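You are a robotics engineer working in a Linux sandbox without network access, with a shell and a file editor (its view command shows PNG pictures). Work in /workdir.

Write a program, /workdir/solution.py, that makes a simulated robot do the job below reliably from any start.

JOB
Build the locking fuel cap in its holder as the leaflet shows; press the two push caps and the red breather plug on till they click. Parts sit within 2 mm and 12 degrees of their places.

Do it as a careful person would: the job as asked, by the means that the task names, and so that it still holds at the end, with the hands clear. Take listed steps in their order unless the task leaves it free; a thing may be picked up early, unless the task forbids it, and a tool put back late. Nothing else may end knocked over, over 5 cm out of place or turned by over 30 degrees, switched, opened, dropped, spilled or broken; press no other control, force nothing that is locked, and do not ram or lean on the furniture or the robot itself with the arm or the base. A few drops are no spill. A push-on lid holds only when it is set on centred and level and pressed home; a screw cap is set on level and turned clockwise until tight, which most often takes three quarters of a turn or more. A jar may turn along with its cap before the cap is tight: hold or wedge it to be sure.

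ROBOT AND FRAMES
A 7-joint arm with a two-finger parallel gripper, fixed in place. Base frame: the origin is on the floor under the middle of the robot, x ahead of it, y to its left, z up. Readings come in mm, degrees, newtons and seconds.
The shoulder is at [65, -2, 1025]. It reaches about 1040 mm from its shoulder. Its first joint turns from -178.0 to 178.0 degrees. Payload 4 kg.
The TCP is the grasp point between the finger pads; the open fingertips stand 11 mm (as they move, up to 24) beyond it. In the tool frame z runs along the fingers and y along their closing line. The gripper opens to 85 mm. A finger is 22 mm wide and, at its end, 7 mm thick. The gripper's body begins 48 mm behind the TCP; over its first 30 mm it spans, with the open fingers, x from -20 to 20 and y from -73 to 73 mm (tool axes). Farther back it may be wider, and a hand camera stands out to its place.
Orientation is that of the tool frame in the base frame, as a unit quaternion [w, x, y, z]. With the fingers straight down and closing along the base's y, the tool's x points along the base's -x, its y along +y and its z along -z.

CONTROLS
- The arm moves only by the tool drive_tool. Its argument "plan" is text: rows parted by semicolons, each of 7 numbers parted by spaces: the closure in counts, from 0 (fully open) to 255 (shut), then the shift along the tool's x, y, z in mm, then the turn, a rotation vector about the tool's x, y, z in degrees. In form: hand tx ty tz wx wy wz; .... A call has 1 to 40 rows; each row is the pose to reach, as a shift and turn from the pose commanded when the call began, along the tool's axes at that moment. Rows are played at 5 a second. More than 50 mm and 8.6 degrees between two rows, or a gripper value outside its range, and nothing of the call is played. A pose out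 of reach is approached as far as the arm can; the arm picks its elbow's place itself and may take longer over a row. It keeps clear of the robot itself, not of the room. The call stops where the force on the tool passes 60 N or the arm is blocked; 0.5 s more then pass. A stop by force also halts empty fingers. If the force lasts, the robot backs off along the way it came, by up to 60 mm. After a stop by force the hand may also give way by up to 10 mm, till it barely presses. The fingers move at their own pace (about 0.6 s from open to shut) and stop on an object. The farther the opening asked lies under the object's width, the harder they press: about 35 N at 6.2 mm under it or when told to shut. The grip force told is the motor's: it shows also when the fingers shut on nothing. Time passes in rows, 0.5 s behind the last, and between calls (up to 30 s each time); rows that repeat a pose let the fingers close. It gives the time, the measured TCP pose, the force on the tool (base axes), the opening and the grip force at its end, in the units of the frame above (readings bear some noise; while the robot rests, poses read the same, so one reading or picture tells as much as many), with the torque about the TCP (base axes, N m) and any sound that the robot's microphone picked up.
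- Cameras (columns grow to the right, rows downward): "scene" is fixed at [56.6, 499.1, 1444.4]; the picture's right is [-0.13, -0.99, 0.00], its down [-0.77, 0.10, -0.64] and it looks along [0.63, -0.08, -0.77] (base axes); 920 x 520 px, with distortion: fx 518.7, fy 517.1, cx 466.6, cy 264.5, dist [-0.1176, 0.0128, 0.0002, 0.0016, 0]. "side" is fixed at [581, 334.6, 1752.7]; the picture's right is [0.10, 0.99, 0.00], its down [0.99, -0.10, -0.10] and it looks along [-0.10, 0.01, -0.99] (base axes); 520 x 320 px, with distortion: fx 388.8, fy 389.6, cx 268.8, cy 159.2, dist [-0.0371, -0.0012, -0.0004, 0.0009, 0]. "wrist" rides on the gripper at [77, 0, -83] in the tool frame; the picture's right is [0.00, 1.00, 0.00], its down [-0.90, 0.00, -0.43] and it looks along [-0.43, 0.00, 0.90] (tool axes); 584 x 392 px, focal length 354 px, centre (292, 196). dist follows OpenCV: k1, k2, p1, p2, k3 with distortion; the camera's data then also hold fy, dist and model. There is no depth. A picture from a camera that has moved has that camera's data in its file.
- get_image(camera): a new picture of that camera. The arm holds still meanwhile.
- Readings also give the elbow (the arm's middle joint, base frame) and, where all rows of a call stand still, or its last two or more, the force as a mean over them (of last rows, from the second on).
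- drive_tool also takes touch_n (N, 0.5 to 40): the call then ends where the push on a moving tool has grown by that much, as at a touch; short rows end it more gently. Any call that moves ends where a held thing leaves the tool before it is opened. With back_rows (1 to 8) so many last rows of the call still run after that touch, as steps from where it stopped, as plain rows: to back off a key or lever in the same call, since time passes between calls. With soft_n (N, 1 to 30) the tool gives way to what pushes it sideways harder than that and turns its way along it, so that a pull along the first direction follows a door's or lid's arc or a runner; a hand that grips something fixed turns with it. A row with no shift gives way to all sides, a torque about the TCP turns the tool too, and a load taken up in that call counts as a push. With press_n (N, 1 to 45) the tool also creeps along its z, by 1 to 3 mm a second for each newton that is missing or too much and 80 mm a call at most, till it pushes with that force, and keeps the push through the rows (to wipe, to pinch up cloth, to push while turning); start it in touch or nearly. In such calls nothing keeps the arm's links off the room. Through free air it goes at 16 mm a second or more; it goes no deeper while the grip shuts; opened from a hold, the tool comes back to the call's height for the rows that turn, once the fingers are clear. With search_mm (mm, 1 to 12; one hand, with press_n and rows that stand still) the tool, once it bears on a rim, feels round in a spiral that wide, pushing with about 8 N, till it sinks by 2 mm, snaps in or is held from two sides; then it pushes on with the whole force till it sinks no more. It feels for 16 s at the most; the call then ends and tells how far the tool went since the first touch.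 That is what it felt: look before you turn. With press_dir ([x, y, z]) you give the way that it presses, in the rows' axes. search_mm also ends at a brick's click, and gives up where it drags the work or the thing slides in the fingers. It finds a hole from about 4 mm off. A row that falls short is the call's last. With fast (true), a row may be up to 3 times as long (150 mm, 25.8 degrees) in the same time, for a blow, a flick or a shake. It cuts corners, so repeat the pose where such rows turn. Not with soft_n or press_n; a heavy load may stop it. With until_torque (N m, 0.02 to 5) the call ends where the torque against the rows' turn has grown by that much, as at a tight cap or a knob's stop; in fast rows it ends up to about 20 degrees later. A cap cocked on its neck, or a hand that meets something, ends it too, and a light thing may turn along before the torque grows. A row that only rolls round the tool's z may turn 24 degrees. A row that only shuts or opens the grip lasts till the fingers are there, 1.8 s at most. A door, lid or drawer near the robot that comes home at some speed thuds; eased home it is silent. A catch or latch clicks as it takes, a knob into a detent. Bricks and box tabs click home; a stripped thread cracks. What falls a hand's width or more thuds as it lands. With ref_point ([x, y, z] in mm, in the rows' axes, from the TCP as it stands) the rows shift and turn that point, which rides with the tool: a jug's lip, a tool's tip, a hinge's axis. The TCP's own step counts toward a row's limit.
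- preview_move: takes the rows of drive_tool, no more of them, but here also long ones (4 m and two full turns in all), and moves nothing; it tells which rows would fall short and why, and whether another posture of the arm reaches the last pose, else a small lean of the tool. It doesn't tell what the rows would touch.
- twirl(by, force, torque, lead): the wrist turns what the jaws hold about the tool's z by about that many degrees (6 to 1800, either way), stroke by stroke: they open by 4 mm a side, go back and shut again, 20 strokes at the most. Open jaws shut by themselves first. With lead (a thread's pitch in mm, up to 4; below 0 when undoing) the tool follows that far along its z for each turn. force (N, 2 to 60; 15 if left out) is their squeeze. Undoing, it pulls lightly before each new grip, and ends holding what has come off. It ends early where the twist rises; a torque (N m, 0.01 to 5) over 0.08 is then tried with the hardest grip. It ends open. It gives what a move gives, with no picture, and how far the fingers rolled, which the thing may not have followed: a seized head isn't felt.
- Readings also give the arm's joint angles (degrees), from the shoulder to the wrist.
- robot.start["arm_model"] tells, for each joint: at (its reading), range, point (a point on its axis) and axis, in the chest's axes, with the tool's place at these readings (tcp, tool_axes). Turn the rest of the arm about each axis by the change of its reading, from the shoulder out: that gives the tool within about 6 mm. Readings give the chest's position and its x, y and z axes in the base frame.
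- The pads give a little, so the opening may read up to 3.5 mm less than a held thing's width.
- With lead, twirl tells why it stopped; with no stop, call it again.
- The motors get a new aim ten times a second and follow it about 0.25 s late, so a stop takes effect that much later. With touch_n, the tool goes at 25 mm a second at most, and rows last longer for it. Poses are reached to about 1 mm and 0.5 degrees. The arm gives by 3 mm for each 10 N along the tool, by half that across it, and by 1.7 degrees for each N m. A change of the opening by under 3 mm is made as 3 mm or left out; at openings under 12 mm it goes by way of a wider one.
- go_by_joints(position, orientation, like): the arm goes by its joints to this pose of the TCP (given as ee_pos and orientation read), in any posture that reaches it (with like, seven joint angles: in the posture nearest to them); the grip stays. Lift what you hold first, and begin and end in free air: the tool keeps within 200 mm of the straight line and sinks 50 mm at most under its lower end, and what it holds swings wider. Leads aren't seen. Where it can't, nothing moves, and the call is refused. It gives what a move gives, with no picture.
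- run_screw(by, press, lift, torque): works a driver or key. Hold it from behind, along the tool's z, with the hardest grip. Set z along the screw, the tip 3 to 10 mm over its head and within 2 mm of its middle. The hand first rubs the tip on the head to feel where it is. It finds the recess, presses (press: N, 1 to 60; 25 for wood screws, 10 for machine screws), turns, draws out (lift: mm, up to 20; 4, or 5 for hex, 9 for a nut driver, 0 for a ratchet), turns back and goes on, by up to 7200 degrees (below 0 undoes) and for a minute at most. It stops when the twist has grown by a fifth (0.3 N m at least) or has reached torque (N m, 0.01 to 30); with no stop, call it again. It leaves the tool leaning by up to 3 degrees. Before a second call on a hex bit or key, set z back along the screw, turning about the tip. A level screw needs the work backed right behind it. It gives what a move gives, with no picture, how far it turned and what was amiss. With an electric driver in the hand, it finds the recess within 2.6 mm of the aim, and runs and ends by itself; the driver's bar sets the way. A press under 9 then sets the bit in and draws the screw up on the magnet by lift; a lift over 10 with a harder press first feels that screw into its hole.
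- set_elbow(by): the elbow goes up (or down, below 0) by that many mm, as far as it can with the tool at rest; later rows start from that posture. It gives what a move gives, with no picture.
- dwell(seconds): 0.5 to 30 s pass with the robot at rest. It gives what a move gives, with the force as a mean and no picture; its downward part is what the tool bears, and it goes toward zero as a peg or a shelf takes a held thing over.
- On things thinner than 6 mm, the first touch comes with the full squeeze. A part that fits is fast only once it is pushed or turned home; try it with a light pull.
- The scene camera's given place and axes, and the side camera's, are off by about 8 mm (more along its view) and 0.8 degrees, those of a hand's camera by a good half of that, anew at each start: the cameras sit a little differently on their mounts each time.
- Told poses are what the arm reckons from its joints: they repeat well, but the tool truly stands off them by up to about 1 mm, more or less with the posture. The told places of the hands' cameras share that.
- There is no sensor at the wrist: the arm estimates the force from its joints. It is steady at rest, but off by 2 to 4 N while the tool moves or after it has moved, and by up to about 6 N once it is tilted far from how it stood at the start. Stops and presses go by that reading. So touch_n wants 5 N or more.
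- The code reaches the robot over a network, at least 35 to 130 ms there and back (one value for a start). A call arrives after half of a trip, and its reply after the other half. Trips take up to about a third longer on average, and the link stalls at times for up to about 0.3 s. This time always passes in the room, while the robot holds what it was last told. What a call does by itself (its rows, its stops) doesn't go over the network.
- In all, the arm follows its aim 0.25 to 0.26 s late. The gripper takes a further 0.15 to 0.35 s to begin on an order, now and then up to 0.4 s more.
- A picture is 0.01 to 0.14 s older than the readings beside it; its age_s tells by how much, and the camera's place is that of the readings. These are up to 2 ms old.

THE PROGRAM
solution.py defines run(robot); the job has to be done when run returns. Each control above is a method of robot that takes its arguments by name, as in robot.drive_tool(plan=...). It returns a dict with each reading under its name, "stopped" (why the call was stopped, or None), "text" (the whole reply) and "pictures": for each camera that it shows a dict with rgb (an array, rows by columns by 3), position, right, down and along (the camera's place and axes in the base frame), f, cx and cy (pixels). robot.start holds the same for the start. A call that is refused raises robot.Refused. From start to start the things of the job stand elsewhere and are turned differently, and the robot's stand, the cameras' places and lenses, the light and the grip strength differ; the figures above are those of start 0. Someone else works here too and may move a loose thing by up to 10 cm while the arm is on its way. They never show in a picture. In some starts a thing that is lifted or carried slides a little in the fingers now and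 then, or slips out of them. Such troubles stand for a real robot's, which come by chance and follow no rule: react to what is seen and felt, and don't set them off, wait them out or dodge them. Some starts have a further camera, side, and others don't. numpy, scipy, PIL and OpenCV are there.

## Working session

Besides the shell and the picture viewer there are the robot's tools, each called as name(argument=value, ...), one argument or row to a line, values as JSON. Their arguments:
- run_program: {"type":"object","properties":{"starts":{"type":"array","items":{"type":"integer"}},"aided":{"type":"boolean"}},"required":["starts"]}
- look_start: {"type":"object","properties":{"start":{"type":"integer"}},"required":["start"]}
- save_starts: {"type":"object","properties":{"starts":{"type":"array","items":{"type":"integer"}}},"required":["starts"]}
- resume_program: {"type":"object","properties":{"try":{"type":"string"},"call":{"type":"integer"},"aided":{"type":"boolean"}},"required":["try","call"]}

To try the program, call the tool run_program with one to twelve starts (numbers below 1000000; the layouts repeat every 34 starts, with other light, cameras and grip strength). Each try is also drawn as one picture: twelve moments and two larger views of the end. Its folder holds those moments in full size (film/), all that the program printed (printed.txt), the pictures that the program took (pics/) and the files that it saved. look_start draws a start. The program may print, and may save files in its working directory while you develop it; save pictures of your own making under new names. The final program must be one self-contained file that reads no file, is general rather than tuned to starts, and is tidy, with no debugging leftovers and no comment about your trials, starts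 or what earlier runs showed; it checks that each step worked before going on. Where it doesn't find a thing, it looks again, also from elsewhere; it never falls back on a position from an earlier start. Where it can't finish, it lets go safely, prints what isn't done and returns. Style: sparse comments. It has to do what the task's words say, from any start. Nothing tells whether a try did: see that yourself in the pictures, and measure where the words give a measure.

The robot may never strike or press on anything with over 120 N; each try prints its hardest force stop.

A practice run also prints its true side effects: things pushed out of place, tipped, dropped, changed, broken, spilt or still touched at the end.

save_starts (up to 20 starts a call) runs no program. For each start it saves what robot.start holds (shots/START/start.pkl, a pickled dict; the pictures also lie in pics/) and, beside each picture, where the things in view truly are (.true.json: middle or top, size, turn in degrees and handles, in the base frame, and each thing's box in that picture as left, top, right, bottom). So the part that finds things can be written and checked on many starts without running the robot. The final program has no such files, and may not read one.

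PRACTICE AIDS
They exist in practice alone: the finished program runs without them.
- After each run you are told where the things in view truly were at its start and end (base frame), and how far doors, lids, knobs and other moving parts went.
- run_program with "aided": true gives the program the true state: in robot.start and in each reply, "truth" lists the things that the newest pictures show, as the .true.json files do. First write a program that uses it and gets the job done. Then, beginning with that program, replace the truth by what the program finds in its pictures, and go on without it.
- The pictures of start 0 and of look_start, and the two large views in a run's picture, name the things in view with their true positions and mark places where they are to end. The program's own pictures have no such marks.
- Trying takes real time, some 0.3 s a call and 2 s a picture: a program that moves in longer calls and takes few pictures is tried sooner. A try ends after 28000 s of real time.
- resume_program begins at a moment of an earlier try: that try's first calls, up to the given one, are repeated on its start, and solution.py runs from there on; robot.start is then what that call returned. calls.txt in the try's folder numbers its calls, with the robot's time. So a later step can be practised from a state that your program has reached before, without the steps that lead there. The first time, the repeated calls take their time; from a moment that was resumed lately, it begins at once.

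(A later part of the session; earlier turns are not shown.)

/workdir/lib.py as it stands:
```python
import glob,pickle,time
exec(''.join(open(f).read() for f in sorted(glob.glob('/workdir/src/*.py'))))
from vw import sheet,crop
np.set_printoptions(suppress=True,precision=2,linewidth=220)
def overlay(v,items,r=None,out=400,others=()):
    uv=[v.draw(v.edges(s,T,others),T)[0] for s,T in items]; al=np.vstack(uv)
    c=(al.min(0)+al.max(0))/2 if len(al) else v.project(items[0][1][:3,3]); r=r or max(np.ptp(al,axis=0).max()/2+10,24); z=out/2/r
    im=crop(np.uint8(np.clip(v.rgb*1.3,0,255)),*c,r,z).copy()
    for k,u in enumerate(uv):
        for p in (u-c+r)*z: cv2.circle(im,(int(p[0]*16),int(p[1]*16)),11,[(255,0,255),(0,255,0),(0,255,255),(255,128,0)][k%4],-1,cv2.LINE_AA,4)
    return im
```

```bash
cd /workdir && cat src/g_*.py src/h_*.py
```

```text
class Part:
    def __init__(self, kind, T, score=0.0):
        self.kind, self.T, self.score = kind, T, score

    @property
    def middle(self):
        return apply(self.T, self.kind.middle)

    @property
    def points(self):
        return apply(self.T, self.kind.hull)

    @property
    def tilt(self):
        return angle_between(self.T[:3, 2], Z)


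class Block:
    """An obstacle: the upright convex prism round some points."""

    def __init__(self, points, T=np.eye(4)):
        points = apply(T, points)
        self.ways = apply(spin(Z, yaw_of(T)), circle(1, 0, 24))[:, :2].T
        self.reach, self.top = (points[:, :2] @ self.ways).max(0), points[:, 2].max()

    def rise(self, points, margin):
        near = (points[:, :2] @ self.ways - self.reach).max(1) < margin
        return (self.top - points[near, 2]).max(initial=-np.inf)


class Chart:
    """The views' colours laid out on a level plane round the holder."""
    CELL, CELLS = 3.0, 400

    def __init__(self, views, scene, height):
        steps = (np.arange(self.CELLS) - self.CELLS // 2) * self.CELL
        self.points = np.dstack([*np.meshgrid(steps, steps), np.full((self.CELLS,) * 2, height)]) + scene.holder[:3, 3]
        self.tones, nearest = np.full(self.points.shape, np.nan), np.full(self.points.shape[:2], np.inf)
        for view in views:
            seen, tones = view.tones(self.points)
            on_bench = norm(tones[:, :2] - scene.bench_tint) < 0.08
            if on_bench.any():
                distance = norm(self.points[seen] - view.eye)
                tones = tones - np.r_[scene.white, np.median(tones[on_bench, 2])]
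                self.tones[seen] = np.where((distance < nearest[seen])[:, None], tones, self.tones[seen])
                nearest[seen] = np.minimum(distance, nearest[seen])

    def match(self, mask, stamp, yaws):
        """The pose at which a stamp, a function of x and y, agrees best with the mask."""
        signs = np.where(np.isnan(self.tones[..., 0]), 0, mask * 2 - 1).astype(np.float32)
        y, x = np.mgrid[-78:79, -78:79] * self.CELL
        found = []
        for yaw in yaws:
            c, s = np.cos(np.radians(yaw)), np.sin(np.radians(yaw))
            kernel = stamp(c * x + s * y, c * y - s * x)
            kernel = np.where(kernel > 0, 0.5 / (kernel > 0).sum(), 0.5 * kernel / (kernel < 0).sum())
            _, score, _, (col, row) = cv2.minMaxLoc(cv2.filter2D(signs, -1, kernel, borderType=cv2.BORDER_CONSTANT))
            found.append((score, pose(self.points[row, col], Z * yaw)))
        return max(found, key=lambda item: item[0])


def board_stamp(x, y):
    out = np.maximum(abs(x), abs(y)) - 95
    return np.where(abs(out) < 18, -np.sign(out), 0)


def leaflet_stamp(x, y):
    out = np.maximum(-x, abs(y) - 210)
    return np.where((out < 15) & (x < 15), -np.sign(out), 0)


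class Scene:
    """What stands on the bench."""

    def __init__(self, holder, views):
        self.holder, self.bench = holder, holder[2, 3]
        self.white, self.bench_tint = (np.median(np.vstack([view.tones(apply(holder, ring))[1] for view in views]), 0)[:2]
                                       for ring in (circle(42, 16.7, 40), circle(90, 0, 40)))
        self.leaflet, self.outline, self.furniture, self.loose, self.decoys = None, None, [], [], []
        self.flats = [(holder, (61, 45), PLATE_TOP)]
        self.shell, self.assembly = holder @ shift(z=PLATE_TOP), [(SHELL, np.eye(4))]

    @property
    def built(self):
        return [(HOLDER, self.holder)] + [(shape, self.shell @ T) for shape, T in self.assembly]

    def screens(self, part):
        """What may hide some of this part."""
        near = [other for other in self.loose if other is not part and norm(other.middle - part.middle) < 80]
        boards = [(BOARD, T) for T, _, _ in self.flats[1:] if abs(apply(inv(T), part.middle)[:2]).max() < 130]
        work = self.built if norm(part.middle - self.shell[:3, 3]) < 110 else []
        return [(other.kind.shape, other.T) for other in near] + boards + work

    def find_furniture(self, views):
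        """The bench's outline, the leaflet and the boards."""
        chart = Chart(views, self, 0)
        tint, light = chart.tones[..., :2], chart.tones[..., 2]
        bare = (norm(tint + self.white - self.bench_tint) < 0.07) & (abs(light) < 0.4)
        bare = cv2.morphologyEx(bare.astype(np.uint8), cv2.MORPH_OPEN, np.ones((9, 9))) > 0
        self.outline = cv2.convexHull(chart.points[bare][:, :2].astype(np.float32))
        away = round(heading(self.holder[:3, 3]))
        score, T = chart.match((norm(tint) < 0.09) & (light > 0.05), leaflet_stamp, range(away - 90, away + 90))
        self.leaflet = T if score > 0.3 else None
        chart = Chart(views, self, BOARD_TOP)
        wood, self.flats = norm(chart.tones[..., :2] - WOOD) < 0.13, self.flats[:1]
        for _ in range(2):
            score, T = chart.match(wood, board_stamp, np.arange(0, 90, 1.5))
            if score > 0.4:
                T, _ = fit(views, BOARD, moved(T, -BOARD_TOP * Z), (2, 2, 0.01, 0.01, 0.01, 1))
                self.flats.append((T, (95, 95), BOARD_TOP))
                wood &= abs(apply(inv(T), chart.points)[..., :2]).max(-1) > 100
        self.furniture = [Block(np.c_[CORNERS * half, np.full(4, top)], T) for T, half, top in self.flats]
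        self.furniture.append(Block(circle(44, 20.5, 24), self.holder))
        self.furniture += [Block(circle(4.2, 10.8) + (*at, 0), self.holder) for at in BOLTS]
        for z in range(0, 265, 24) if self.leaflet is not None else ():
            self.furniture.append(Block([(x, y, z + 24) for x in (z * 139 / 265, 190) for y in (-225, 225)], self.leaflet))

    def obstacles(self, but=None):
        """A function that tells how far points must rise to pass, by a margin, all things but this part."""
        towers = ((21.6, 19, 0), (10.1, 26, 0), (2, 46, POST), (2, 46, -POST))
        blocks = self.furniture + [Block(circle(r, top, 24) + y * Y, self.shell) for r, top, y in towers]
        blocks += [Block(shape.points, T) for shape, T in self.built[2:]]
        blocks += [Block(part.kind.hull, part.T) for part in self.loose if part is not but]
        return lambda points, margin: max(self.bench - points[:, 2].min(), *(b.rise(points, margin) for b in blocks))

    def note(self, part):
        """Lists a loose part, and the pedestal if it lies on one."""
        self.loose.append(part)
        if part.kind.large and part.tilt < 3 and abs(part.T[2, 3] - self.bench - PEDESTAL_TOP) < 1:
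            tiers = [(15, 0)] if part.kind.radius < 22 else [(25.4, 0), (21, 2.5)]
            self.furniture += [Block(circle(r, top, 24), part.T) for r, top in tiers]

    def inside(self, at):
        """How far this place lies from the bench's edge."""
        return cv2.pointPolygonTest(self.outline, (float(at[0]), float(at[1])), True)

    def ground(self, at):
        """The height of the flat top at this place."""
        return self.bench + max([top * (abs(apply(inv(T), at)[:2]) < half).all() for T, half, top in self.flats])

    def levels(self, at, kind):
        """The heights at which a part might rest at about this place."""
        if kind.large and any(norm(abs(apply(inv(T), at)[:2]) - 50) < 14 for T, _, _ in self.flats[1:]):
            return [self.bench + PEDESTAL_TOP]
        return sorted({self.ground(at + step) for step in circle(11, 0, 8)})

    def likeness(self, views, kind, T):
        """How well the colour at this pose suits the kind, from 0 to 1; 0 where the work leaves no room for it."""
        found = []
        if self.over_shell(T[:3, 3]):
            points = apply(T, np.vstack([kind.hull[::4], kind.core])) + 1.2 * Z
            if np.any([shape.holds(apply(inv(P), points)) for shape, P in self.built], 0).mean() > 0.12:
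                return 0.0
        for view in views:
            inner = view.tones(apply(T, kind.core))[1]
            outer = view.tones(apply(T, kind.middle) + circle(kind.radius + 7, 0))[1]
            if len(inner) > 7 and len(outer) > 3:
                found.append(kind.likeness(np.median(inner, 0) - np.r_[self.white, np.median(outer[:, 2])]))
        return np.mean(found) if found else 0.0

    def has_colour(self, view, kind, at):
        """Whether anything close to this point has the kind's colour."""
        disc = np.vstack([circle(r, kind.core[0, 2]) for r in norm(kind.core[0, :2]) + np.arange(-3, 4, 1.5)])
        inner, outer = view.tones(at + disc)[1], view.tones(at + circle(kind.radius + 9, 0))[1]
        return len(outer) > 3 and (kind.likeness(inner - np.r_[self.white, np.median(outer[:, 2])]) > 0.5).sum() > 6

    def recognise(self, views, kind, at, radius, others=(), tries=8, enough=1.0):
        """The resting pose near this point on a flat top that suits the views best."""
        best = Part(kind, pose(at))
        for poses in kind.resting_poses(at):
            for suits, T in search(views[0], kind.shape, poses, radius, others)[:tries]:
                twin = any(shape is kind.shape and norm((P - T)[:3, 3]) < 8 for shape, P in others)
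                if suits > 0.15 and not twin and self.likeness(views, kind, T) > 0.2:
                    T, agreement = fit(views, kind.shape, T, (2, 2, 0.01, 0.01, 0.01, 6 if poses[1:] else 0.01), others)
                    best = max(best, Part(kind, T, agreement * self.likeness(views, kind, T)), key=lambda part: part.score)
            if best.score > enough:
                break
        return best

    def seeds(self, views, large):
        """Places where the views from straight above show a round or a small thing."""
        found, screens = [], [(LEAFLET, self.leaflet)] if self.leaflet is not None else []
        bolts = apply(self.holder, np.c_[BOLTS, np.full(4, PLATE_TOP)])
        for view in views:
            scale = view.f / (view.eye[2] - self.bench - 15)
            if large:
                pixels = peaks(np.max([roundness(view, [r * scale]) for r in (20.6, 21.5, 22.5)], 0), 20 * scale, 0.5)
            else:
                pixels = peaks(busyness(view, 6 * scale), 14 * scale, 0.27)
            for pixel in pixels:
                at = view.at_height(pixel, self.ground(view.at_height(pixel, self.bench + 15)) + 8)
                plain = norm(view.project(bolts) - pixel).min() > 7 * scale and 48 < norm(at - self.holder[:3, 3]) < 540
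                if plain and self.inside(at) > 12 and view.shows(at + circle(8, 0), screens).all():
                    found.append((norm(at - view.eye), at))
        places = []
        for _, at in sorted(found, key=lambda item: item[0]):
            if all(norm(at - other) > 8 for other in places):
                places.append(at)
        return places

    def find_parts(self, views, wanted):
        """Adds the wanted kinds of parts, one for each entry, as far as the views show them. Gives the rest."""
        wanted, seeds = list(wanted), {large: self.seeds(views, large) for large in (True, False)}
        for kinds in ((PLATE, GASKET, SPRING, BODY, COVER), (PLUG, LATCH, CAM, CAP), (BARREL,)):
            found = []
            for at in seeds[kinds[0].large]:
                near = sorted((view for view in views if view.shows(at + circle(12, 0)).all()),
                              key=lambda view: norm(view.eye - at))[:2]
                for z in self.levels(at, kinds[0]) if near and not self.taken(at, 4) else ():
                    place = near[0].at_height(near[0].project(at), z + 8) - 8 * Z
                    found += [self.recognise(near, kind, place, 8, tries=2, enough=0.55) for kind in kinds
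                              if kind in wanted and self.has_colour(near[0], kind, place)]
            for part in sorted(found, key=lambda part: -self.credit(part)):
                if self.credit(part) > 0.15 and part.kind in wanted and not self.taken(part.middle, part.kind.radius - 2):
                    wanted.remove(part.kind)
                    self.loose.append(part)
        return wanted

    def credit(self, part):
        """A find's score, lessened at a board's corner and where a close look showed nothing before."""
        corners = np.vstack([apply(T, np.c_[CORNERS * half, np.full(4, top)]) for T, half, top in self.flats])
        doubts = sum(kind is part.kind and norm((at - part.middle)[:2]) < 12 for kind, at in self.decoys)
        return part.score * 0.4 ** doubts * (0.6 if norm((corners - part.middle)[:, :2]).min() < 11 else 1)

    def taken(self, at, radius, but=None):
        return any(norm((part.middle - at)[:2]) < part.kind.radius + radius for part in self.loose if part is not but)

    def examine(self, views, part):
        """The part as two close views show it: on a flat top in any attitude, or leaning on something."""
        kind, others, radius = part.kind, self.screens(part), 18
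        levels = {*self.levels(part.middle, kind), *(self.ground(part.middle + step) for step in circle(20, 0, 8))}
        if self.over_shell(part.middle):
            levels, radius = self.shell[2, 3] + np.arange(0, 50, 5), 40
        best = max((self.recognise(views, kind, np.r_[part.middle[:2], z], radius, others) for z in levels),
                   key=lambda found: found.score)
        if best.score > 0.85 or best.score < 0.12:
            return best
        leaning = self.free_fit(views, best, range(-8, 13, 4), others)
        apart = angle_between(leaning.T[:3, 2], best.T[:3, 2]) > 4 or abs(leaning.middle[2] - best.middle[2]) > 1.5
        return leaning if apart and leaning.score > best.score + 0.07 else best

    def examine_seat(self, views, kind, seat, depth):
        """The part as it shows on its way into this seat."""
        self.measure_shell(views, [(kind.shape, self.shell @ seat)])
        slack = (1, 1, 1.5, 2, 2, 3 if kind.period else 0.01)
        poses = [shift(z=z) for z in np.arange(0, depth + 2, 3)]
        poses += [pose(5 * Z, 10 * way) for way in circle(1, 0, 8) if kind in RINGS]
        fits = [fit(views, kind.shape, self.shell @ seat @ T, slack, self.built) for T in poses]
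        T, agreement = max(fits, key=lambda item: item[1] - 0.005 * item[0][2, 3])
        return Part(kind, T, agreement * (kind.mark is None or self.colour_share(views, T, *kind.mark) > 0.15))

    def colour_share(self, views, T, points, tint):
        """The share of these points of a part that show this tint."""
        tints = np.vstack([view.tones(apply(T, points))[1][:, :2] for view in views]) - self.white
        return (tints @ tint > 0.45 * tint @ tint).sum() / max(len(tints), 1)

    def over_shell(self, at):
        return norm((at - self.shell[:3, 3])[:2]) < 46

    def free_fit(self, views, part, rises, others, radius=12):
        """The part's pose where it may be tipped any way and stand higher by one of the rises."""
        kind, found = part.kind, []
        tips = [Z * 0] + [way * angle for angle in (11, 22) for way in circle(1, 0, 8)]
        poses = [pose(part.middle + Z * rise, tip) @ moved(part.T, -part.middle) for rise in rises for tip in tips]
        for score, T in search(views[0], kind.shape, poses, radius, others)[:30]:
            found += [(score + second, T) for second, _ in search(views[1], kind.shape, [T], 2, others)]
        slack = (2, 2, 2, 5, 5, 5 if kind.period else 0.01)
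        fits = [fit(views, kind.shape, T, slack, others, T[:3, :3], WIDE) for _, T in sorted(found, key=lambda item: -item[0])[:4]]
        return max((Part(kind, T, agreement * self.likeness(views, kind, T)) for T, agreement in fits),
                   key=lambda fitted: fitted.score, default=Part(kind, part.T))

    def measure_shell(self, views, others=()):
        """Sets the views right on the holder, then measures the shell, which has some play in it."""
        for view in views:
            T, _ = fit([view], HOLDER, self.holder, (0.7, 0.7, 0.2, 0.05, 0.05, 0.2), [*self.built[1:], *others])
            view.cam, view.tool = (self.holder @ inv(T) @ P for P in (view.cam, view.tool))
        group = Group(self.assembly)
        seen = [(view, view.edges(group, self.shell, others)) for view in views]
        turned = max((self.shell @ spin(Z, turn) for turn in range(-20, 21, 2)),
                     key=lambda T: sum(view.agreement(lines, T) for view, lines in seen))
        fits = [fit(views, group, T, (0.5, 0.5, 0.01, 0.01, 0.01, 2), others) for T in (self.shell, turned)]
        self.shell = fits[int(fits[1][1] > fits[0][1] + 0.01)][0]

    def shell_in(self, view, others):
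        """Where the shell is by this view alone."""
        whole = Group([(shape, inv(self.shell) @ T) for shape, T in self.built])
        return fit([view], whole, self.shell, (0.7, 0.7, 0.2, 0.01, 0.01, 0.2), others)


class Trouble(Exception):
    """Something didn't go as planned, and may be tried again."""


class Failure(Exception):
    """The job can't go on."""


def fingertips_at(yaw, tilt, along, width):
    """The tool pose that puts the fingertips' edge, that far along it, on the origin."""
    return spin(Z, yaw) @ DOWN @ spin(Y, tilt) @ shift(-along, 0, -fingertip(width))


class Grasp:
    """The tool's pose T on a part whose pose is frame. The part is put down upright, or else turned by swing."""

    def __init__(self, kind, frame, T, grip, cost, swing=None):
        self.kind, self.frame, self.T, self.grip, self.cost, self.swing = kind, frame, T, grip, cost, swing
        self.width, self.give, self.opening = grip.width, grip.high - grip.low, OPEN

    @property
    def held(self):
        return inv(self.T) @ self.frame


def standing_grasps(part, grips, offsets=(0,)):
    """Grasps on a part that stands or leans. A tilted hand takes it near the fingertips' lower corner."""
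    for grip in grips:
        turns = [0] if part.kind.period else range(0, 360 if grip.offset else 180, 15)
        frames = [part.T @ spin(Z, turn) for turn in turns]
        ways = [(tilt, np.clip(-tilt / 2, -6, 6)) for tilt in grip.tilts if tilt] + [(0, along) for along in offsets]
        for frame, yaw, (tilt, along) in itertools.product(frames, grip.yaws, ways):
            T = frame @ pose((grip.offset, 0, grip.low), Y * grip.roll) @ fingertips_at(yaw, tilt, along, grip.width)
            cost = (abs(tilt) or abs(along) * 2) + abs(wrap(yaw - grip.yaws[0], 180)) / 10
            yield Grasp(part.kind, frame, T, grip, cost + grip.roll)


def righting_grasps(part):
    """Grasps for a quarter turn that stands a lying part up, or lays an upturned one down."""
    kind, ground = part.kind, part.points[:, 2].min()
    if part.tilt > 135:
        yaws = [heading(part.T[:3, 0]) + 180] if kind.period else range(0, 360, 15)
        at, ways = np.r_[part.middle[:2], ground + 4], itertools.product(yaws, [-3.5], (-20, -10, 0))
    else:
        at = np.r_[apply(part.T, np.minimum(kind.middle, 10))[:2], ground + 2.5]
        ways = itertools.product([heading(part.T[:3, 2]) + 180], [-5.5], (-15, -10, -5, 0))
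    for yaw, along, tilt in ways:
        width = np.ptp(part.points @ apply(spin(Z, yaw), Y))
        for final in (70, 65):
            T = moved(fingertips_at(yaw, tilt, along, width), at)
            yield Grasp(kind, part.T, T, Grip(width, 0, 2.5), 90 - final + tilt, final - tilt)


def shifting_grasps(part):
    """Grasps that only carry a fallen part away from what hems it in."""
    points = part.points
    if part.tilt > 135 and not part.kind.period:
        yaws = range(0, 360, 15)
    else:
        yaws = heading(part.T[:3, 0 if part.tilt > 135 else 2]) + np.arange(0, 360, 90)
    for yaw, tilt, along in itertools.product(yaws, (-40, -20, 0, 20, 40), (-8, -4, 0, 4, 8)):
        across = apply(spin(Z, yaw), Y)
        low, high = (points @ across).min(), (points @ across).max()
        at = np.r_[(part.middle + across * ((low + high) / 2 - part.middle @ across))[:2], points[:, 2].min() + 2]
        T = moved(fingertips_at(yaw, tilt, along, high - low), at)
        yield Grasp(part.kind, part.T, T, Grip(high - low, 0, 2.5), abs(tilt) / 2 + abs(along) * 2, 0)


class Hand:
    """Plans free poses and ways for the hand among the things on the bench."""

    def __init__(self, arm, eye, scene):
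        self.arm, self.eye, self.scene, self.failed = arm, eye, scene, []

    def awkwardness(self, T):
        spare, bend, roll = self.arm.posture(T)
        return abs(roll - self.arm.posture(self.arm.aim)[2]) / 60 + abs(roll) / 40 + abs(bend - 70) / 15 + 100 / max(spare, 5)

    def travel(self, goal, load=np.zeros((0, 3))):
        """Goes to the pose over all things, with the points of a load in the tool's frame."""
        arm, rise, routes = self.arm, self.scene.obstacles(), []
        points, direct = np.vstack([hand_points(arm.width), load]), [arm.aim] + arm.line(arm.aim, goal, 40)
        floor = self.scene.bench + (20 if len(load) else 46)
        for inward in (0, 30, 70, 120, 200):
            bulge = inward * np.sqrt(abs(np.sin(np.linspace(0, np.pi, len(direct)))))
            rows = [moved(T, -arm.outward(T[:3, 3]) * by) for T, by in zip(direct, bulge)]
            needs = [max(rise(p, 15) + 8, floor - p[:, 2].min(), 0) for p in (apply(T, points) for T in rows)]
            rows = [moved(T, Z * max(needs[max(k - 1, 0):k + 2])) for k, T in enumerate(rows)]
            routes.append((sum(not arm.reaches(T, 3) for T in rows) * 100 + max(needs) + inward / 5, rows))
        if not arm.follow(min(routes, key=lambda route: route[0])[1] + [goal]):
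            raise Trouble(arm.mishap)

    def look_twice(self, at):
        """Two close views of this point: from above, then more from another side."""
        self.arm.grip(OPEN)
        rise, points, options, views = self.scene.obstacles(), hand_points(OPEN), [], []
        for lean, tilt, yaw in itertools.product((0, 15, 30, 45), (0, -20), range(0, 360, 30)):
            for distance in (155, 185, 230):
                T = self.eye.viewpoint(at, distance, yaw, tilt, np.cross(self.arm.outward(at), Z) * lean)
                if self.arm.reaches(T, 15) and rise(apply(T, points), 12) < -12:
                    options.append((T, (T @ self.eye.mount)[:3, 2], distance / 5 + lean / 10))
                    break
        for steep in (25, 45):
            def cost(option):
                T, way, base = option
                apart = min([angle_between(way, view.cam[:3, 2]) for view in views] + [45])
                return base + abs(angle_between(way, -Z) - steep) / 2 - apart + self.awkwardness(T)
            if not options:
                raise Trouble("there is no free place to look from")
            self.travel(min(options, key=cost)[0])
            views.append(self.eye.look())
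        return views

    def feasible(self, part, grasps):
        """Those of the grasps that are in reach and free, raised and opened to suit, the easiest first."""
        rise, found = self.scene.obstacles(but=part), []
        for grasp in grasps:
            if not (self.arm.reaches(grasp.T) and self.arm.reaches(moved(grasp.T, 50 * Z), 4)):
                continue
            options = []
            for risk, gap, margin in ((0, 14, 7), (3, 14, 3), (12, 10, 2), (30, 6, 1)):
                gap = min(gap, grasp.grip.gap)
                points = np.vstack([hand_points(grasp.width), hand_points(grasp.width + gap)])
                lift = max(rise(apply(grasp.T, points), margin) + grasp.grip.air, 0)
                if lift <= grasp.give:
                    options.append((risk + 20 * lift / grasp.give, lift, gap))
                if not lift:
                    break
            if options:
                cost, lift, gap = min(options)
                grasp.T, grasp.opening, grasp.give = moved(grasp.T, Z * lift), grasp.width + gap, grasp.give - lift
                failures = sum(norm((T - grasp.T)[:3, 3]) < 10 and abs(T[:3, 1] @ grasp.T[:3, 1]) > 0.9 for T in self.failed)
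                grasp.cost += cost + self.awkwardness(grasp.T) + 25 * failures
                found.append(grasp)
        return sorted(found, key=lambda grasp: grasp.cost)

    def seat_for(self, grasp, seats):
        """The easiest of these equal seats, in the shell's frame, for a part held so; None if there is none."""
        rise, points, found = self.scene.obstacles(), hand_points(grasp.width + 5), []
        for seat in seats:
            T = self.scene.shell @ seat @ inv(grasp.held)
            above = moved(T, 60 * Z)
            if self.arm.reaches(T) and self.arm.reaches(above) and rise(apply(above, points), 8) < 5:
                found.append((self.awkwardness(T), seat))
        return min(found, key=lambda item: item[0], default=(0, None))[1]

    def landing(self, grasp, part=None):
        """A free tool pose that puts the part down on the bare bench; None if there is none."""
        scene, kind = self.scene, grasp.kind
        attitude = inv(grasp.held) if grasp.swing is None else grasp.T @ spin(Y, grasp.swing)
        rise, points = scene.obstacles(but=part), np.vstack([hand_points(grasp.width + gap) for gap in (0, grasp.grip.gap)])
        spots = [np.r_[self.arm.base[:2] + way[:2] * out, scene.bench] for way in circle(1, 0, 150) for out in range(420, 670, 20)]
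        spots = [at for at in spots if scene.inside(at) > kind.radius + 40 and rise(at[None], kind.radius + 35) <= 0]
        for at in sorted(spots, key=lambda at: norm(at - self.arm.now[:3, 3]) + abs(norm((at - self.arm.base)[:2]) - 550))[:60]:
            found = []
            for yaw in range(0, 360, 15):
                T = moved(kind.grounded(spin(Z, yaw) @ attitude @ grasp.held), at) @ inv(grasp.held)
                lift = max(rise(apply(T, points), 12), 0)
                if lift < (9 if kind.large else 3) and self.arm.reaches(T, 30) and self.arm.reaches(moved(T, 70 * Z)):
                    found.append(moved(T, Z * lift))
            if found:
                return min(found, key=self.awkwardness)
        return None
```

```bash
cd /workdir && cat src/i_*.py; cat x9.py mx.sh mk.sh
```

```text
class Job:
    def __init__(self, robot):
        self.arm = Arm(robot)
        self.eye = Eye(self.arm)
        self.scene = self.hand = self.grasp = None
        self.todo, self.play, self.presses = list(STEPS), {}, 0

    def overhead(self, azimuth, out=585):
        """A view straight down on the bench at this bearing and distance from the shoulder."""
        at = self.arm.base + apply(spin(Z, azimuth), (out, 0, 105))
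        T = self.eye.viewpoint(at, 0, azimuth - 90, angle_between(self.eye.mount[:3, 2], Z))
        if self.hand:
            self.hand.travel(T)
        elif not self.arm.follow([T]):
            raise Trouble(self.arm.mishap)
        return self.eye.look()

    def find_holder(self):
        arm = self.arm
        first = np.clip(heading(arm.now[:3, 3] - arm.base), -90, 90)
        arm.grip(OPEN)
        arm.follow([moved(arm.aim, Z * max(arm.base[2] + 35 - arm.aim[2, 3], 0))])
        arm.unwind(first)
        for offset in (0, 17):
            bearings = [b for b in first + offset + 34 * np.arange(-6, 7) if abs(b) <= 95]
            for azimuth in sorted(bearings, key=lambda b: abs(b - first) + abs(b) / 4):
                holder, score = spot_holder(self.overhead(azimuth))
                if score > 0.5:
                    return holder
        raise Trouble("the holder wasn't found")

    def set_up(self):
        """Finds the holder, calibrates the camera on it and charts the bench."""
        arm, eye, holder = self.arm, self.eye, self.find_holder()
        azimuth = heading(holder[:3, 3] - arm.base)
        side = 1 if heading(arm.now[:3, 3] - arm.base) < azimuth else -1
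        survey = [self.overhead(azimuth + 17 * k * side) for k in range(-2, 3)]
        sightings = []

        def sight(view, *doubt):
            T, score = sight_holder(view, holder, *doubt)
            if score > 0.5:
                sightings.append((view, inv(view.cam) @ T))
            return eye.calibrate(sightings, holder)[0] if sightings else holder

        def chart():
            for view in survey:
                view.cam = view.told @ eye.fault
            self.scene = Scene(holder, survey)
            self.scene.find_furniture(survey)
            self.hand = Hand(arm, eye, self.scene)

        for k in (2, 1, 3):
            holder = sight(survey[k], 24, 4, 20)
        chart()
        close = []
        for distance, yaw, tilt in ((200, -66, 10), (155, -46, 0), (170, -126, 0), (160, -206, 0), (300, -226, 10)):
            T = eye.viewpoint(holder[:3, 3] + 20 * Z, distance, azimuth + yaw, tilt)
            if arm.reaches(T) and self.scene.obstacles()(apply(T, hand_points(OPEN)), 20) < 0:
                self.hand.travel(T)
                close.append(eye.look())
                holder = sight(close[-1], 16, 2, 16)
        if len(sightings) < 4:
            raise Trouble("the camera couldn't be calibrated on the holder")
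        holder, _ = eye.calibrate(sightings, holder, eye.sight_fingertips(close))
        chart()
        self.scene.measure_shell([view for view, _ in sightings[-4:]])
        self.scene.find_parts(survey, [step.kind for step in STEPS])

    def search_for(self, kind, near, effort):
        """Looks from above for a part that isn't where it was: nearby at first, then all over the bench."""
        centre = heading((self.scene.holder[:3, 3] if effort else near) - self.arm.base)
        steps = np.arange(-2, 3) * 17 + 8 * (effort % 2) if effort else (-8, 8)
        self.arm.grip(OPEN)
        views = [self.overhead(centre + step * (1 + effort // 3 / 3), (600, 610, 520)[effort % 3]) for step in steps]
        wanted = [step.kind for step in self.todo]
        for part in self.scene.loose:
            wanted.remove(part.kind)
        self.scene.find_parts(views, [k for k in wanted if effort or k is kind])

    def locate(self, step):
        """The part that was last handled for this step, or another of its kind, measured from close by."""
        scene, kind, near = self.scene, step.kind, self.arm.now[:3, 3]
        for effort in range(7):
            known = [part for part in scene.loose if part.kind is kind]
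            if effort == 2 and not known:
                known = [Part(kind, scene.shell @ step.seats[0])]
                scene.loose += known
            if known:
                near, found = known[-1].middle, self.inspect(step, known[-1])
                scene.loose.remove(known[-1])
                if found:
                    scene.note(found)
                    return found
                scene.decoys.append((kind, near))
            if effort < 6:
                self.search_for(kind, near, effort)
        raise Failure("the %s wasn't found" % kind.name)

    def inspect(self, step, part):
        scene, kind = self.scene, step.kind
        if scene.over_shell(part.middle):
            views = self.hand.look_twice(apply(scene.shell, 25 * Z))
            found = scene.examine_seat(views, kind, self.seats(step)[0], step.depth)
            if found.score > kind.seated and (self.gap(step, found) < 1.8 or self.pressable(step, found)):
                return found
            found = scene.examine(views, part)
            return found if found.score > kind.seated + 0.1 else None
        found = scene.examine(self.hand.look_twice(part.middle), part)
        return found if found.score > 0.36 and not scene.taken(found.middle, -2, but=part) else None

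    def seats(self, step):
        """The step's seats, shifted by the play of the part that they rest on."""
        return [self.play.get(step.parent, np.eye(4)) @ seat for seat in step.seats]

    def gap(self, step, part, tilt=5):
        """How far the part stands above its seat; endless if it isn't square over it."""
        miss = inv(self.scene.shell @ self.seats(step)[0]) @ part.T
        turned = abs(wrap(yaw_of(miss), part.kind.period)) if part.kind.period else 0
        square = norm(miss[:2, 3]) < 1.7 and part.tilt < (tilt if part.kind.large else 8) and turned < 9
        return miss[2, 3] if square else np.inf

    def pressable(self, step, part):
        """Whether a push from above can bring the part home."""
        if part.kind in RINGS:
            return self.gap(step, part, 20) < step.depth
        return step.proud and self.gap(step, part) < step.proud + 2.6

    def take(self, part, grasp):
        """Grips the part, checking its place on the way down, and lifts it."""
        arm, kind = self.arm, part.kind
        slack = (1.5, 1.5, 0.01, 0.01, 0.01, 3 if kind.period or 45 < part.tilt < 135 else 0.01)
        arm.grip(grasp.opening)
        self.hand.travel(moved(grasp.T, 28 * Z))
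        for lowered in (False, True):
            T, agreement = fit([self.eye.look()], kind.shape, grasp.frame, slack, self.scene.screens(part))
            if agreement < 0.25 or norm((T - grasp.frame)[:3, 3]) > 3:
                raise Trouble("the %s isn't where it was" % kind.name)
            grasp.T, grasp.frame = T @ inv(grasp.held), T
            if not lowered:
                arm.follow([placed(grasp.T, [*grasp.T[:2, 3], arm.aim[2, 3]])])
                arm.slide(grasp.T[:3, 3] - arm.aim[:3, 3], 5, touch_n=8)
                if arm.now[2, 3] - grasp.T[2, 3] > grasp.give + 1.2:
                    self.hand.failed.append(grasp.T)
                    raise Trouble("the fingers met something beside the %s" % kind.name)
        if norm((arm.now - grasp.T)[:2, 3]) > 1.2:
            arm.follow([grasp.T])
        arm.grip(grasp.width - 9)
        if abs(arm.width - grasp.width + 1) > 4:
            self.hand.failed.append(grasp.T)
            raise Trouble("the grip on the %s is wrong" % kind.name)
        across = arm.now[:3, 1]
        grasp.T, grasp.frame = arm.now, moved(grasp.frame, across * (across @ (arm.now - grasp.T)[:3, 3]))
        self.grasp = grasp
        self.scene.loose.remove(part)
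        if not arm.slide(28 * Z, 8):
            raise Trouble("the %s didn't come up" % kind.name)

    def measure_load(self, view, fresh=False):
        """Updates how the part sits in the fingers, where it may have slid down or swung."""
        grasp, kind = self.grasp, self.grasp.kind
        prior, turn = view.tool @ grasp.held, 2 if kind.period else 0.01
        starts, tolerance = [prior], 1.5 if fresh else 1.0
        if fresh and kind.large:
            starts, tolerance = starts + [T for _, T in search(view, kind.shape, starts, 3)], 4
        T, agreement = best_of(fit([view], kind.shape, P, (1, 1, 0.01, 0.01, 0.01, turn), axes=prior[:3, :3]) for P in starts)
        if kind.shows_swing:
            pads = apply(view.tool, Z * (fingertip(grasp.width) - 2))
            slid = [pose(pads - Z * drop, view.tool[:3, 1] * swing) @ moved(T, -pads)
                    for swing in (-7, 0, 7) for drop in (0, 2)]
            loose, better = best_of(fit([view], kind.shape, P, (1, 0.5, 1.5, 0.01, 4, 0.01), axes=view.tool[:3, :3])
                                    for P in slid)
            if better > agreement + 0.07:
                T, agreement, tolerance = loose, better, 4
        if agreement < 0.22 or norm((T - prior)[:3, 3]) > tolerance:
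            raise Trouble("the %s has moved in the fingers" % kind.name)
        grasp.T, grasp.frame = view.tool, T

    @property
    def load(self):
        return apply(self.grasp.held, self.grasp.kind.hull)

    @property
    def holding(self):
        return self.arm.width > self.grasp.width - 5

    def let_go(self, gap):
        self.arm.slide(Z * max(self.arm.now[2, 3] - self.arm.aim[2, 3], 0))
        self.scene.loose.append(Part(self.grasp.kind, self.arm.now @ self.grasp.held))
        self.arm.grip(max(self.grasp.width, 8.5) + gap)
        self.grasp = None
        self.arm.slide(-8 * self.arm.aim[:3, 2], 4)
        self.arm.lift(32)

    def put_down(self):
        """Sets the held part on the bare bench."""
        landing = self.hand.landing(self.grasp)
        if landing is None:
            raise Failure("there is no room to put the %s down" % self.grasp.kind.name)
        self.hand.travel(moved(landing, 18 * Z), self.load)
        self.arm.slide(-19.5 * Z, 2.5, touch_n=7)
        self.let_go(self.grasp.grip.gap - 2)

    def relocate(self, part):
        """Moves the part to a free place within easy reach, turning it toward upright. False if it can't be had."""
        standing = standing_grasps(part, CARRYING_GRIPS[part.kind], (-7, 0, 7))
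        for grasps in [standing] if part.tilt < 45 else [righting_grasps(part), shifting_grasps(part)]:
            for grasp in self.hand.feasible(part, grasps)[:6]:
                if self.hand.landing(grasp, part) is not None:
                    self.take(part, grasp)
                    self.put_down()
                    return True
        return False

    def make_room(self, part):
        """Moves away a loose part that stands close to this one."""
        scene = self.scene
        for other in sorted(scene.loose, key=lambda other: norm(other.middle - part.middle)):
            if other is not part and norm(other.middle - part.middle) < part.kind.radius + other.kind.radius + 35:
                seen = scene.examine(self.hand.look_twice(other.middle), other)
                other.T = seen.T if seen.score > 0.36 else other.T
                if self.relocate(other):
                    scene.loose.sort(key=lambda loose: loose is part)
                    return
        raise Trouble("the hand can't get at the %s" % part.kind.name)

    def align(self, step, seat):
        """Hovers over the seat until picture and part agree; gives the tool's pose with the part seated."""
        arm, scene, kind = self.arm, self.scene, step.kind
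        shell, low = scene.shell, step.depth + 3.5
        for k, height in enumerate((max(50 - seat[2, 3], low), low, low, low)):
            hover = moved(shell @ seat @ inv(self.grasp.held), Z * height)
            if k == 0 and norm((hover - arm.aim)[:2, 3]) > 10:
                self.hand.travel(hover, self.load)
            elif not arm.follow([hover], 6):
                raise Trouble(arm.mishap)
            view = self.eye.look()
            self.measure_load(view)
            shell, agreement = scene.shell_in(view, [(kind.shape, self.grasp.frame)])
            if agreement < 0.35:
                raise Trouble("the shell doesn't show as it should")
            goal = shell @ seat @ inv(self.grasp.held)
            if k and norm((goal - hover)[:2, 3]) < 0.3:
                break
        arm.follow([moved(goal, Z * low)], 6)
        return goal

    def insert(self, step, seat):
        arm = self.arm
        for _ in range(3):
            goal = self.align(step, seat)
            lowest = apply(inv(self.scene.shell) @ goal, hand_points(self.grasp.width))[:, 2].min()
            drop = max(self.grasp.grip.floor - lowest, 0)
            arm.slide(Z * (goal[2, 3] + (drop if drop > 1 else -1) - arm.aim[2, 3]), 1.2, touch_n=7)
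            down = goal[2, 3] + max(drop, step.proud) + min(step.depth / 3.5, 1.5)
            for how in ({}, {"search_mm": 2}):
                if arm.now[2, 3] > down and self.holding:
                    arm.push(10, **how)
            if not self.holding:
                raise Trouble("the %s slipped out" % step.kind.name)
            if arm.now[2, 3] < down:
                return self.let_go(4 if step.kind is GASKET else 7)
            arm.slide(12 * Z, 4)
        raise Trouble("the %s doesn't go in" % step.kind.name)

    def press(self, step):
        """Presses a ring down with the open fingertips, or a cap or the plug with the shut ones."""
        arm, kind, seat = self.arm, step.kind, self.seats(step)[0]
        width = min(2 * kind.radius - 3, 47) if kind in RINGS else 0
        frame = self.scene.shell @ shift(*seat[:2, 3], seat[2, 3] + kind.height)
        for yaw in (0, 90) if kind in RINGS else (0,):
            poses = [frame @ fingertips_at(yaw + flip, 0, 0, width) for flip in (0, 180)]
            home = min(poses, key=lambda T: self.hand.awkwardness(T) + 100 * (not arm.reaches(T)))
            arm.grip(width)
            self.hand.travel(moved(home, 9 * Z))
            arm.slide(-9 * Z, 2, touch_n=8)
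            for force in (18, 30, 42, 45):
                arm.push(force)
                if arm.now[2, 3] - home[2, 3] < 0.4 if kind in RINGS else arm.clicks:
                    break
            arm.lift(45)

    def mount(self, step, part):
        """Takes the part to its seat, or first to a better place if the hand can't do that at once."""
        for grasp in self.hand.feasible(part, standing_grasps(part, step.grips)) if part.tilt < 45 else ():
            seat = self.hand.seat_for(grasp, self.seats(step))
            if seat is not None:
                self.take(part, grasp)
                self.measure_load(self.eye.look(), fresh=True)
                self.arm.clicks = self.presses = 0
                return self.insert(step, seat)
        if not self.relocate(part):
            self.make_room(part)

    def advance(self, step):
        """Looks at the step's part and does what it needs next. True once it is home."""
        part, scene = self.locate(step), self.scene
        gap = self.gap(step, part)
        if gap < 1.8 and (not step.proud or self.presses and (self.arm.clicks or self.presses > 1 or part.kind is GASKET)):
            seat, T = step.seats[0], inv(scene.shell) @ part.T
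            turn = wrap(yaw_of(T) - yaw_of(seat), 180)
            self.play[step.kind] = pose(np.r_[np.clip((T - seat)[:2, 3], -0.35, 0.35), 0], Z * np.clip(turn, -3, 3))
            scene.assembly.append((step.kind.shape, pose((*T[:2, 3], seat[2, 3]), Z * yaw_of(T))))
            scene.loose.remove(part)
            return True
        if self.pressable(step, part) and self.presses < 3:
            self.presses += 1
            self.press(step)
        else:
            self.mount(step, part)
        return False

    def recover(self):
        """Rises clear. What the fingers still hold is put down; what they lost is sought under them."""
        arm, grasp = self.arm, self.grasp
        if not grasp:
            arm.grip(max(arm.width, 9) + 4)
        arm.lift(30)
        if grasp:
            T = arm.now @ grasp.held
            if self.holding:
                return self.put_down()
            self.scene.loose.append(Part(grasp.kind, pose((*T[:2, 3], self.scene.ground(T[:3, 3])))))
            self.grasp = None

    def build(self):
        self.set_up()
        while self.todo:
            step, troubled, self.presses, self.arm.clicks = self.todo[0], False, 0, 0
            for _ in range(24):
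                try:
                    if troubled:
                        self.recover()
                    troubled = False
                    if self.advance(step):
                        break
                except Trouble as trouble:
                    print("Trying again, as %s." % trouble)
                    troubled = True
            else:
                raise Failure("the %s couldn't be fitted" % step.kind.name)
            self.todo.pop(0)
        self.arm.lift(60)

    def give_up(self):
        """Leaves nothing in the fingers and the hand clear of the work."""
        try:
            self.recover()
        except (Trouble, Failure):
            self.arm.slide(-300 * Z, 4, touch_n=7)
            self.let_go(12)
        self.arm.lift(60)


def run(robot):
    job = Job(robot)
    try:
        job.build()
        print("The fuel cap is built.")
    except (Trouble, Failure, robot.Refused) as trouble:
        print("Stopped, as %s. Not fitted: %s." % (trouble, ", ".join(step.kind.name for step in job.todo)))
        job.give_up()

_play2 = Arm.play
_done = set(); _R = []
def _drop(a, poses, **how):
    j = _G['job']
    if not _R: _R.append(np.random.default_rng(int(abs(a.now[0, 3] * 10 + a.now[1, 3] * 1000)) + SEED))
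    if j and j.grasp and _G['ctx'][-1:] == ['align'] and len(poses) > 4 and norm((poses[-1] - a.aim)[:2, 3]) > 40 and len(j.todo) not in _done:
        _done.add(len(j.todo))
        if _R[0].random() < CHANCE:
            k = int(_R[0].integers(1, len(poses))); poses = (poses + [poses[-1]] * 4)[:k + 3]; rows = [inv(a.aim) @ T for T in poses]
            wide = int(max(255 - 3 * (j.grasp.width + 25), 0))
            plan = ";".join("%d %.2f %.2f %.2f %.3f %.3f %.3f" % (a.closure if n < k else wide, *T[:3, 3], *turn_of(T)) for n, T in enumerate(rows))
            a.read(a.robot.drive_tool(plan=plan)); a.aim = a.now; _play2(a, [a.aim] * 2); a.reply['stopped'] = 'left the tool'; _p('DROP')
            return False
    return _play2(a, poses, **how)
Arm.play = _drop
cd /workdir; cat src/*.py dbg.py x9.py > solution.py; echo "SEED, CHANCE = $1, $2" >> solution.py; sed -i 's/print("Trying again, as %s." % trouble)/pass/' solution.py
#!/bin/bash
cd /workdir; if [ "$1" = final ]; then cat src/*.py > solution.py; else cat src/*.py dbg.py > solution.py; fi; python -c "exec(open('/workdir/solution.py').read())" && wc -l solution.py
```

```bash
cd /workdir && ./mk.sh && cat dbg.py && cat sm.py && cat rl.py
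```

```text
1712 solution.py


import pickle as _pk, time as _tm, traceback as _tb
np.set_printoptions(suppress=True, precision=2, linewidth=200)
_G = dict(n=0, truth=None, pic=None, log=[], ctx=[], t=0, job=None)
_NAME = {'fuel cap barrel':'barrel','seal spring':'spring','seal plate':'plate','rubber gasket':'gasket','latch body':'body','drive cam':'cam','brass latch':'latch','latch cover':'cover','push cap':'cap','breather plug':'plug','fuel cap shell':'shell'}
_SKIP = ('time_s','ee_pos','orientation','force','ft_torque','gripper_width','finger_force','joint angles','elbow','chest position','chest axes',"joints allow a turn about the tool's z of",'mean force','stops so far')
_F = []
def _p(*a):
    _F.append(' '.join(str(x) for x in ('%4d %5.0f' % (_G['n'], _G['t']), ' ' * len(_G['ctx'])) + a))
class _Spy:
    def __init__(s, r): s.r = r; s.start = r.start; s.Refused = r.Refused
    def __getattr__(s, k):
        def f(**a):
            _G['n'] += 1; out = getattr(s.r, k)(**a); _G['t'] = out.get('time_s', _G['t'])
            if k == 'get_image': _G['truth'] = out.get('truth'); _G['pic'] = out['pictures'][a['camera']]
            else:
                extra = [l[:130] for l in out['text'].split('\n') if l.split(':')[0] not in _SKIP and l.strip()]
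                how = {q: v for q, v in a.items() if q not in ('plan', 'press_dir')}
                if out['stopped'] or extra or (how and k == 'drive_tool'): _p('.', how if k == 'drive_tool' else k, 'z', out['ee_pos'][2], 'F', out['force'], 'w', out['gripper_width'], out['stopped'] or '', extra or '')
            return out
        return f
def _tr(kind, at):
    c = [t for t in _G['truth'] or [] if _NAME.get(t['name']) == kind]
    if not c: return ''
    t = min(c, key=lambda t: norm(np.array(t['centre']) - at))
    return 'TRUE d%s yaw %s tilt %s foot %s' % ((np.array(t['centre']) - at).round(1), t['yaw'], t['tilt'], t['foot_top_z'][0])
def _wrap(cls, name, before=None, after=None):
    f = getattr(cls, name)
    def g(*a, **k):
        if before: _p(name, before(*a, **k))
        _G['ctx'].append(name)
        try: out = f(*a, **k)
        except Trouble as e:
            if not getattr(e, 'told', 0): e.told = 1; _p('TROUBLE', e, 'pic', len(_G['log']) - 1)
            raise
        finally: _G['ctx'].pop()
        if after: _p(name, '->', after(out, *a, **k))
        return out
    setattr(cls, name, g)
_look = Eye.look
def _lk(s):
    v = _look(s); j = _G['job']; g = j and j.grasp; v.index = len(_G['log'])
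    _G['log'].append(dict({k: x for k, x in _G['pic'].items() if k != 'rgb'}, jpg=cv2.imencode('.jpg', v.rgb, [1, 97, cv2.IMWRITE_JPEG_SAMPLING_FACTOR, cv2.IMWRITE_JPEG_SAMPLING_FACTOR_444])[1], tag='/'.join(_G['ctx']), kind=g.kind.name if g else j and j.todo and j.todo[0].kind.name, w=s.arm.width, cam=v.cam, tool=v.tool, truth=_G['truth'], n=_G['n'],
        held=g.held if g else None, shell=j and j.scene and j.scene.shell, holder=j and j.scene and j.scene.holder, assembly=j and j.scene and [T for _, T in j.scene.assembly], white=j and j.scene and j.scene.white))
    return v
Eye.look = _lk
_fit = fit
def fit(views, shape, prior, *a, **k):
    T, q = _fit(views, shape, prior, *a, **k)
    if _G['ctx'] and _G['ctx'][-1] in ('take', 'measure_load', 'shell_in', 'check_seated') or _G['ctx'][-1:] == ['measure_shell'] and shape is not HOLDER:
        _G['fits'] = _G.get('fits', []) + [(q, prior, T)]
        if _G['ctx'][-1] != 'check_seated':
            _p(_G['ctx'][-1], 'fit pic', views[-1].index, 'q %.2f' % q, 'd', (inv(prior) @ T)[:3, 3], 'r', turn_of(inv(prior) @ T))
    return T, q
_ps = lambda p: '%s %.2f at %s yaw %.0f tilt %.0f %s' % (p.kind.name, p.score, p.T[:3, 3], yaw_of(p.T), p.tilt, _tr(p.kind.name, p.middle))
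_wrap(Job, 'set_up', after=lambda o, j: 'holder %s yaw %.1f fault %s %s flats %d leaflet %s loose %s' % (j.scene.holder[:3, 3], yaw_of(j.scene.holder), j.eye.fault[:3, 3], turn_of(j.eye.fault), len(j.scene.flats), j.scene.leaflet is not None, [(p.kind.name, round(p.score, 2)) for p in j.scene.loose]))
_wrap(Job, 'advance', before=lambda j, s: '======== %d ' % (12 - len(j.todo)) + s.kind.name)
_wrap(Job, 'search_for', before=lambda j, k, near, e: (k.name, e), after=lambda o, j, k, near, e: [_ps(p) for p in j.scene.loose if p.kind is k])
_wrap(Scene, 'examine', after=lambda o, s, v, p: _ps(o) + ' pic %d' % v[1].index)
_wrap(Job, 'take', before=lambda j, p, g: 'tilt %.0f yaw %.0f open %.0f give %.1f cost %.0f swing %.0f posture %s' % (norm(yaw_and_lean(g.T)[1]), yaw_and_lean(g.T)[0], g.opening, g.give, g.cost, g.swing or 0, np.array(j.arm.posture(g.T))), after=lambda o, j, p, g: 'w %.1f f %.1f' % (j.arm.width, j.arm.reply['finger_force']))
_wrap(Job, 'measure_load'); _wrap(Scene, 'shell_in'); _wrap(Scene, 'measure_shell')
_wrap(Job, 'align', after=lambda o, j, s, seat: 'goal z %.1f now-goal %s' % (o[2, 3], (j.arm.now - o)[:2, 3]))
_wrap(Job, 'insert'); _wrap(Scene, 'examine_seat', after=lambda o, s, v, k, seat, d: '%.2f d %s tilt %.0f pic %d %s' % (o.score, (inv(s.shell @ seat) @ o.T)[:3, 3], o.tilt, v[1].index, _tr(k.name, apply(s.shell @ seat, k.middle)))); _wrap(Job, 'make_room', before=lambda j, p: ''); _wrap(Job, 'press', before=lambda j, s: 'home z %.1f' % (j.scene.shell[2, 3] + s.seats[0][2, 3] + s.kind.height + fingertip(47 if s.kind in RINGS else 0)))
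_wrap(Job, 'relocate', before=lambda j, p: ''); _wrap(Job, 'put_down', before=lambda j, *a: '', after=lambda o, j, *a: _ps(j.scene.loose[-1])); _wrap(Job, 'recover', before=lambda j: ''); _wrap(Job, 'locate')
_init = Job.__init__
def _in(j, r): _init(j, r); _G['job'] = j
Job.__init__ = _in
_run = run
def run(robot):
    try: _run(_Spy(robot))
    except Exception: _p(_tb.format_exc()); print(_tb.format_exc()[-600:])
    finally:
        _p('END'); open('log.txt', 'w').write('\n'.join(_F) + '\n'); _pk.dump(_G['log'], open('shots.pkl', 'wb'))
_play = Arm.play
def _pl(a, poses, **how):
    ok = _play(a, poses, **how)
    if ok and _G['ctx'][-1:] in (['align'], ['insert']): _p('lag', len(poses), (a.now - a.aim)[:3, 3], (a.now - poses[-1])[:3, 3])
    return ok
Arm.play = _pl
import glob,sys,re
# compact summary: sm.py firstrun [lastrun]
a=int(sys.argv[1]); b=int(sys.argv[2]) if len(sys.argv)>2 else a
for d in sorted(glob.glob('runs/*_start*'),key=lambda d:(int(d[5:8]),int(d.split('start')[1]))):
    if not a<=int(d[5:8])<=b: continue
    try: L=open(d+'/log.txt').read().split('\n')
    except FileNotFoundError: continue
    out=[]; cur=cn=''
    for l in L:
        t=l[11:].strip()
        if t.startswith('advance'):
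            k=t.split()[-1]
            n=t.split()[-2]; out.append('|'+k if (k,n)!=(cur,cn) else ''); cur=k; cn=n
        elif t.startswith('set_up'): out.append('z'+t.split(']')[0].split()[-1]+' n%d'%t.count('np.float'))
        elif t.startswith('TROUBLE'): out.append(' <'+t[12:].replace('the '+cur+' ','').replace(cur+' ','')+' @'+l[:4].strip()+'>')
        elif t.startswith('relocate'): out.append(' RELOC')
        elif t.startswith('search_for ('): out.append(' SRCH'+t[-2])
        elif 'search_mm' in t: out.append(' sp' if cur!='plug' else '')
        elif t=='DROP': out.append(' DROP')
        elif t.startswith('make_room'): out.append(' ROOM')
        elif t.startswith('examine_seat'):
            q=float(t.split()[2]); dd=[float(x) for x in t.split('[')[1].split(']')[0].split()]
            if q<(.42 if cur=='barrel' else .62) or max(map(abs,dd[:2]))>1.3 or dd[2]>(5 if cur=='gasket' else 2.6 if cur in('cap','plug') else 1.3): out.append(' seat(%.2f %.1f %.1f %.1f p%s)'%(q,*dd,t.split('pic ')[1].split()[0]))
        elif t.startswith('examine'):
            m=re.search(r'(\S+) at .* tilt (\d+) TRUE d\[(.*)\] yaw \S+ tilt (\d+)',t); q=float(t.split()[3])
            if m:
                dd=max(abs(float(x)) for x in m.group(3).split())
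                if q<(.42 if cur=='barrel' else .55) or dd>1.9 or abs(int(m.group(2))-int(m.group(4)))>5 or int(m.group(4))>3: out.append(' ex(%.2f d%.0f t%s/%s)'%(q,dd,m.group(2),m.group(4)))
            elif q<.55: out.append(' ex(%.2f)'%q)
        elif t.startswith('. ') and ('thud' in t or 'left the tool' in t and cur!='gasket' or 'reach' in t or ('stopped' in t and 'as was asked' not in t and 'left the tool' not in t)):
            out.append(' ['+('thud' if 'thud' in t else 'left' if 'left the tool' in t else t[t.index('w ')+7:][:60])+' @'+l[:4].strip()+']')
        elif 'Traceback' in t: out.append(' CRASH')
    s=re.sub(r'\|\w+(?=\||$)','',''.join(out))
    print(d[5:],'%ss'%L[-2][:10].split()[1],s[:1100],'=>',open(d+'/printed.txt').read().strip().split('\n')[-1][:90].replace('The fuel cap is built.','OK'))
from lib import *
import sys
KN={s.kind.name:s.kind for s in STEPS}
def rdir(run,start=None):
    return sorted(glob.glob('/workdir/runs/%03d_start%s'%(int(run),'*' if start is None else start)))[0]
def shots(run,start=None): return pickle.load(open(rdir(run,start)+'/shots.pkl','rb'))
def mk(l):
    l=dict(l,rgb=cv2.imdecode(l['jpg'],1)); v=View(l,l['w']); v.cam=l['cam']; v.tool=l['tool']; return v
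if __name__=='__main__':
    # rl.py run start idx,idx [radius] [o]
    L=shots(sys.argv[1],sys.argv[2]); r=int(sys.argv[4]) if len(sys.argv)>4 else 0; ims=[]; idx=[]
    for q in sys.argv[3].split(','): idx+=list(range(int(q.split('-')[0]),int(q.split('-')[-1])+1))
    for i in idx:
        l=L[i]; v=mk(l); im=np.uint8(np.clip(v.rgb*1.2,0,255))
        if not r: ims.append(cv2.resize(im,None,fx=.7,fy=.7,interpolation=cv2.INTER_AREA)); continue
        c=(292,196) if l['tag'].split('/')[-1] in('locate','make_room') else (292,255)
        if l['held'] is not None:
            k=KN[l['kind']]; c=v.project(apply(v.tool@l['held'],k.middle))
        im=crop(im,*c,r,160/r).copy()
        if l['held'] is not None and len(sys.argv)>5:
            T=v.tool@l['held']
            for p in (v.draw(v.edges(k.shape,T),T)[0]-c+r)*160/r: cv2.circle(im,(int(p[0]*16),int(p[1]*16)),11,(255,0,255),-1,cv2.LINE_AA,4)
        ims.append(im)
    sheet(ims,min(len(ims),4 if r else 3),'a',['%d %s'%(i,L[i]['tag'].split('/')[-1]) for i in idx])
```

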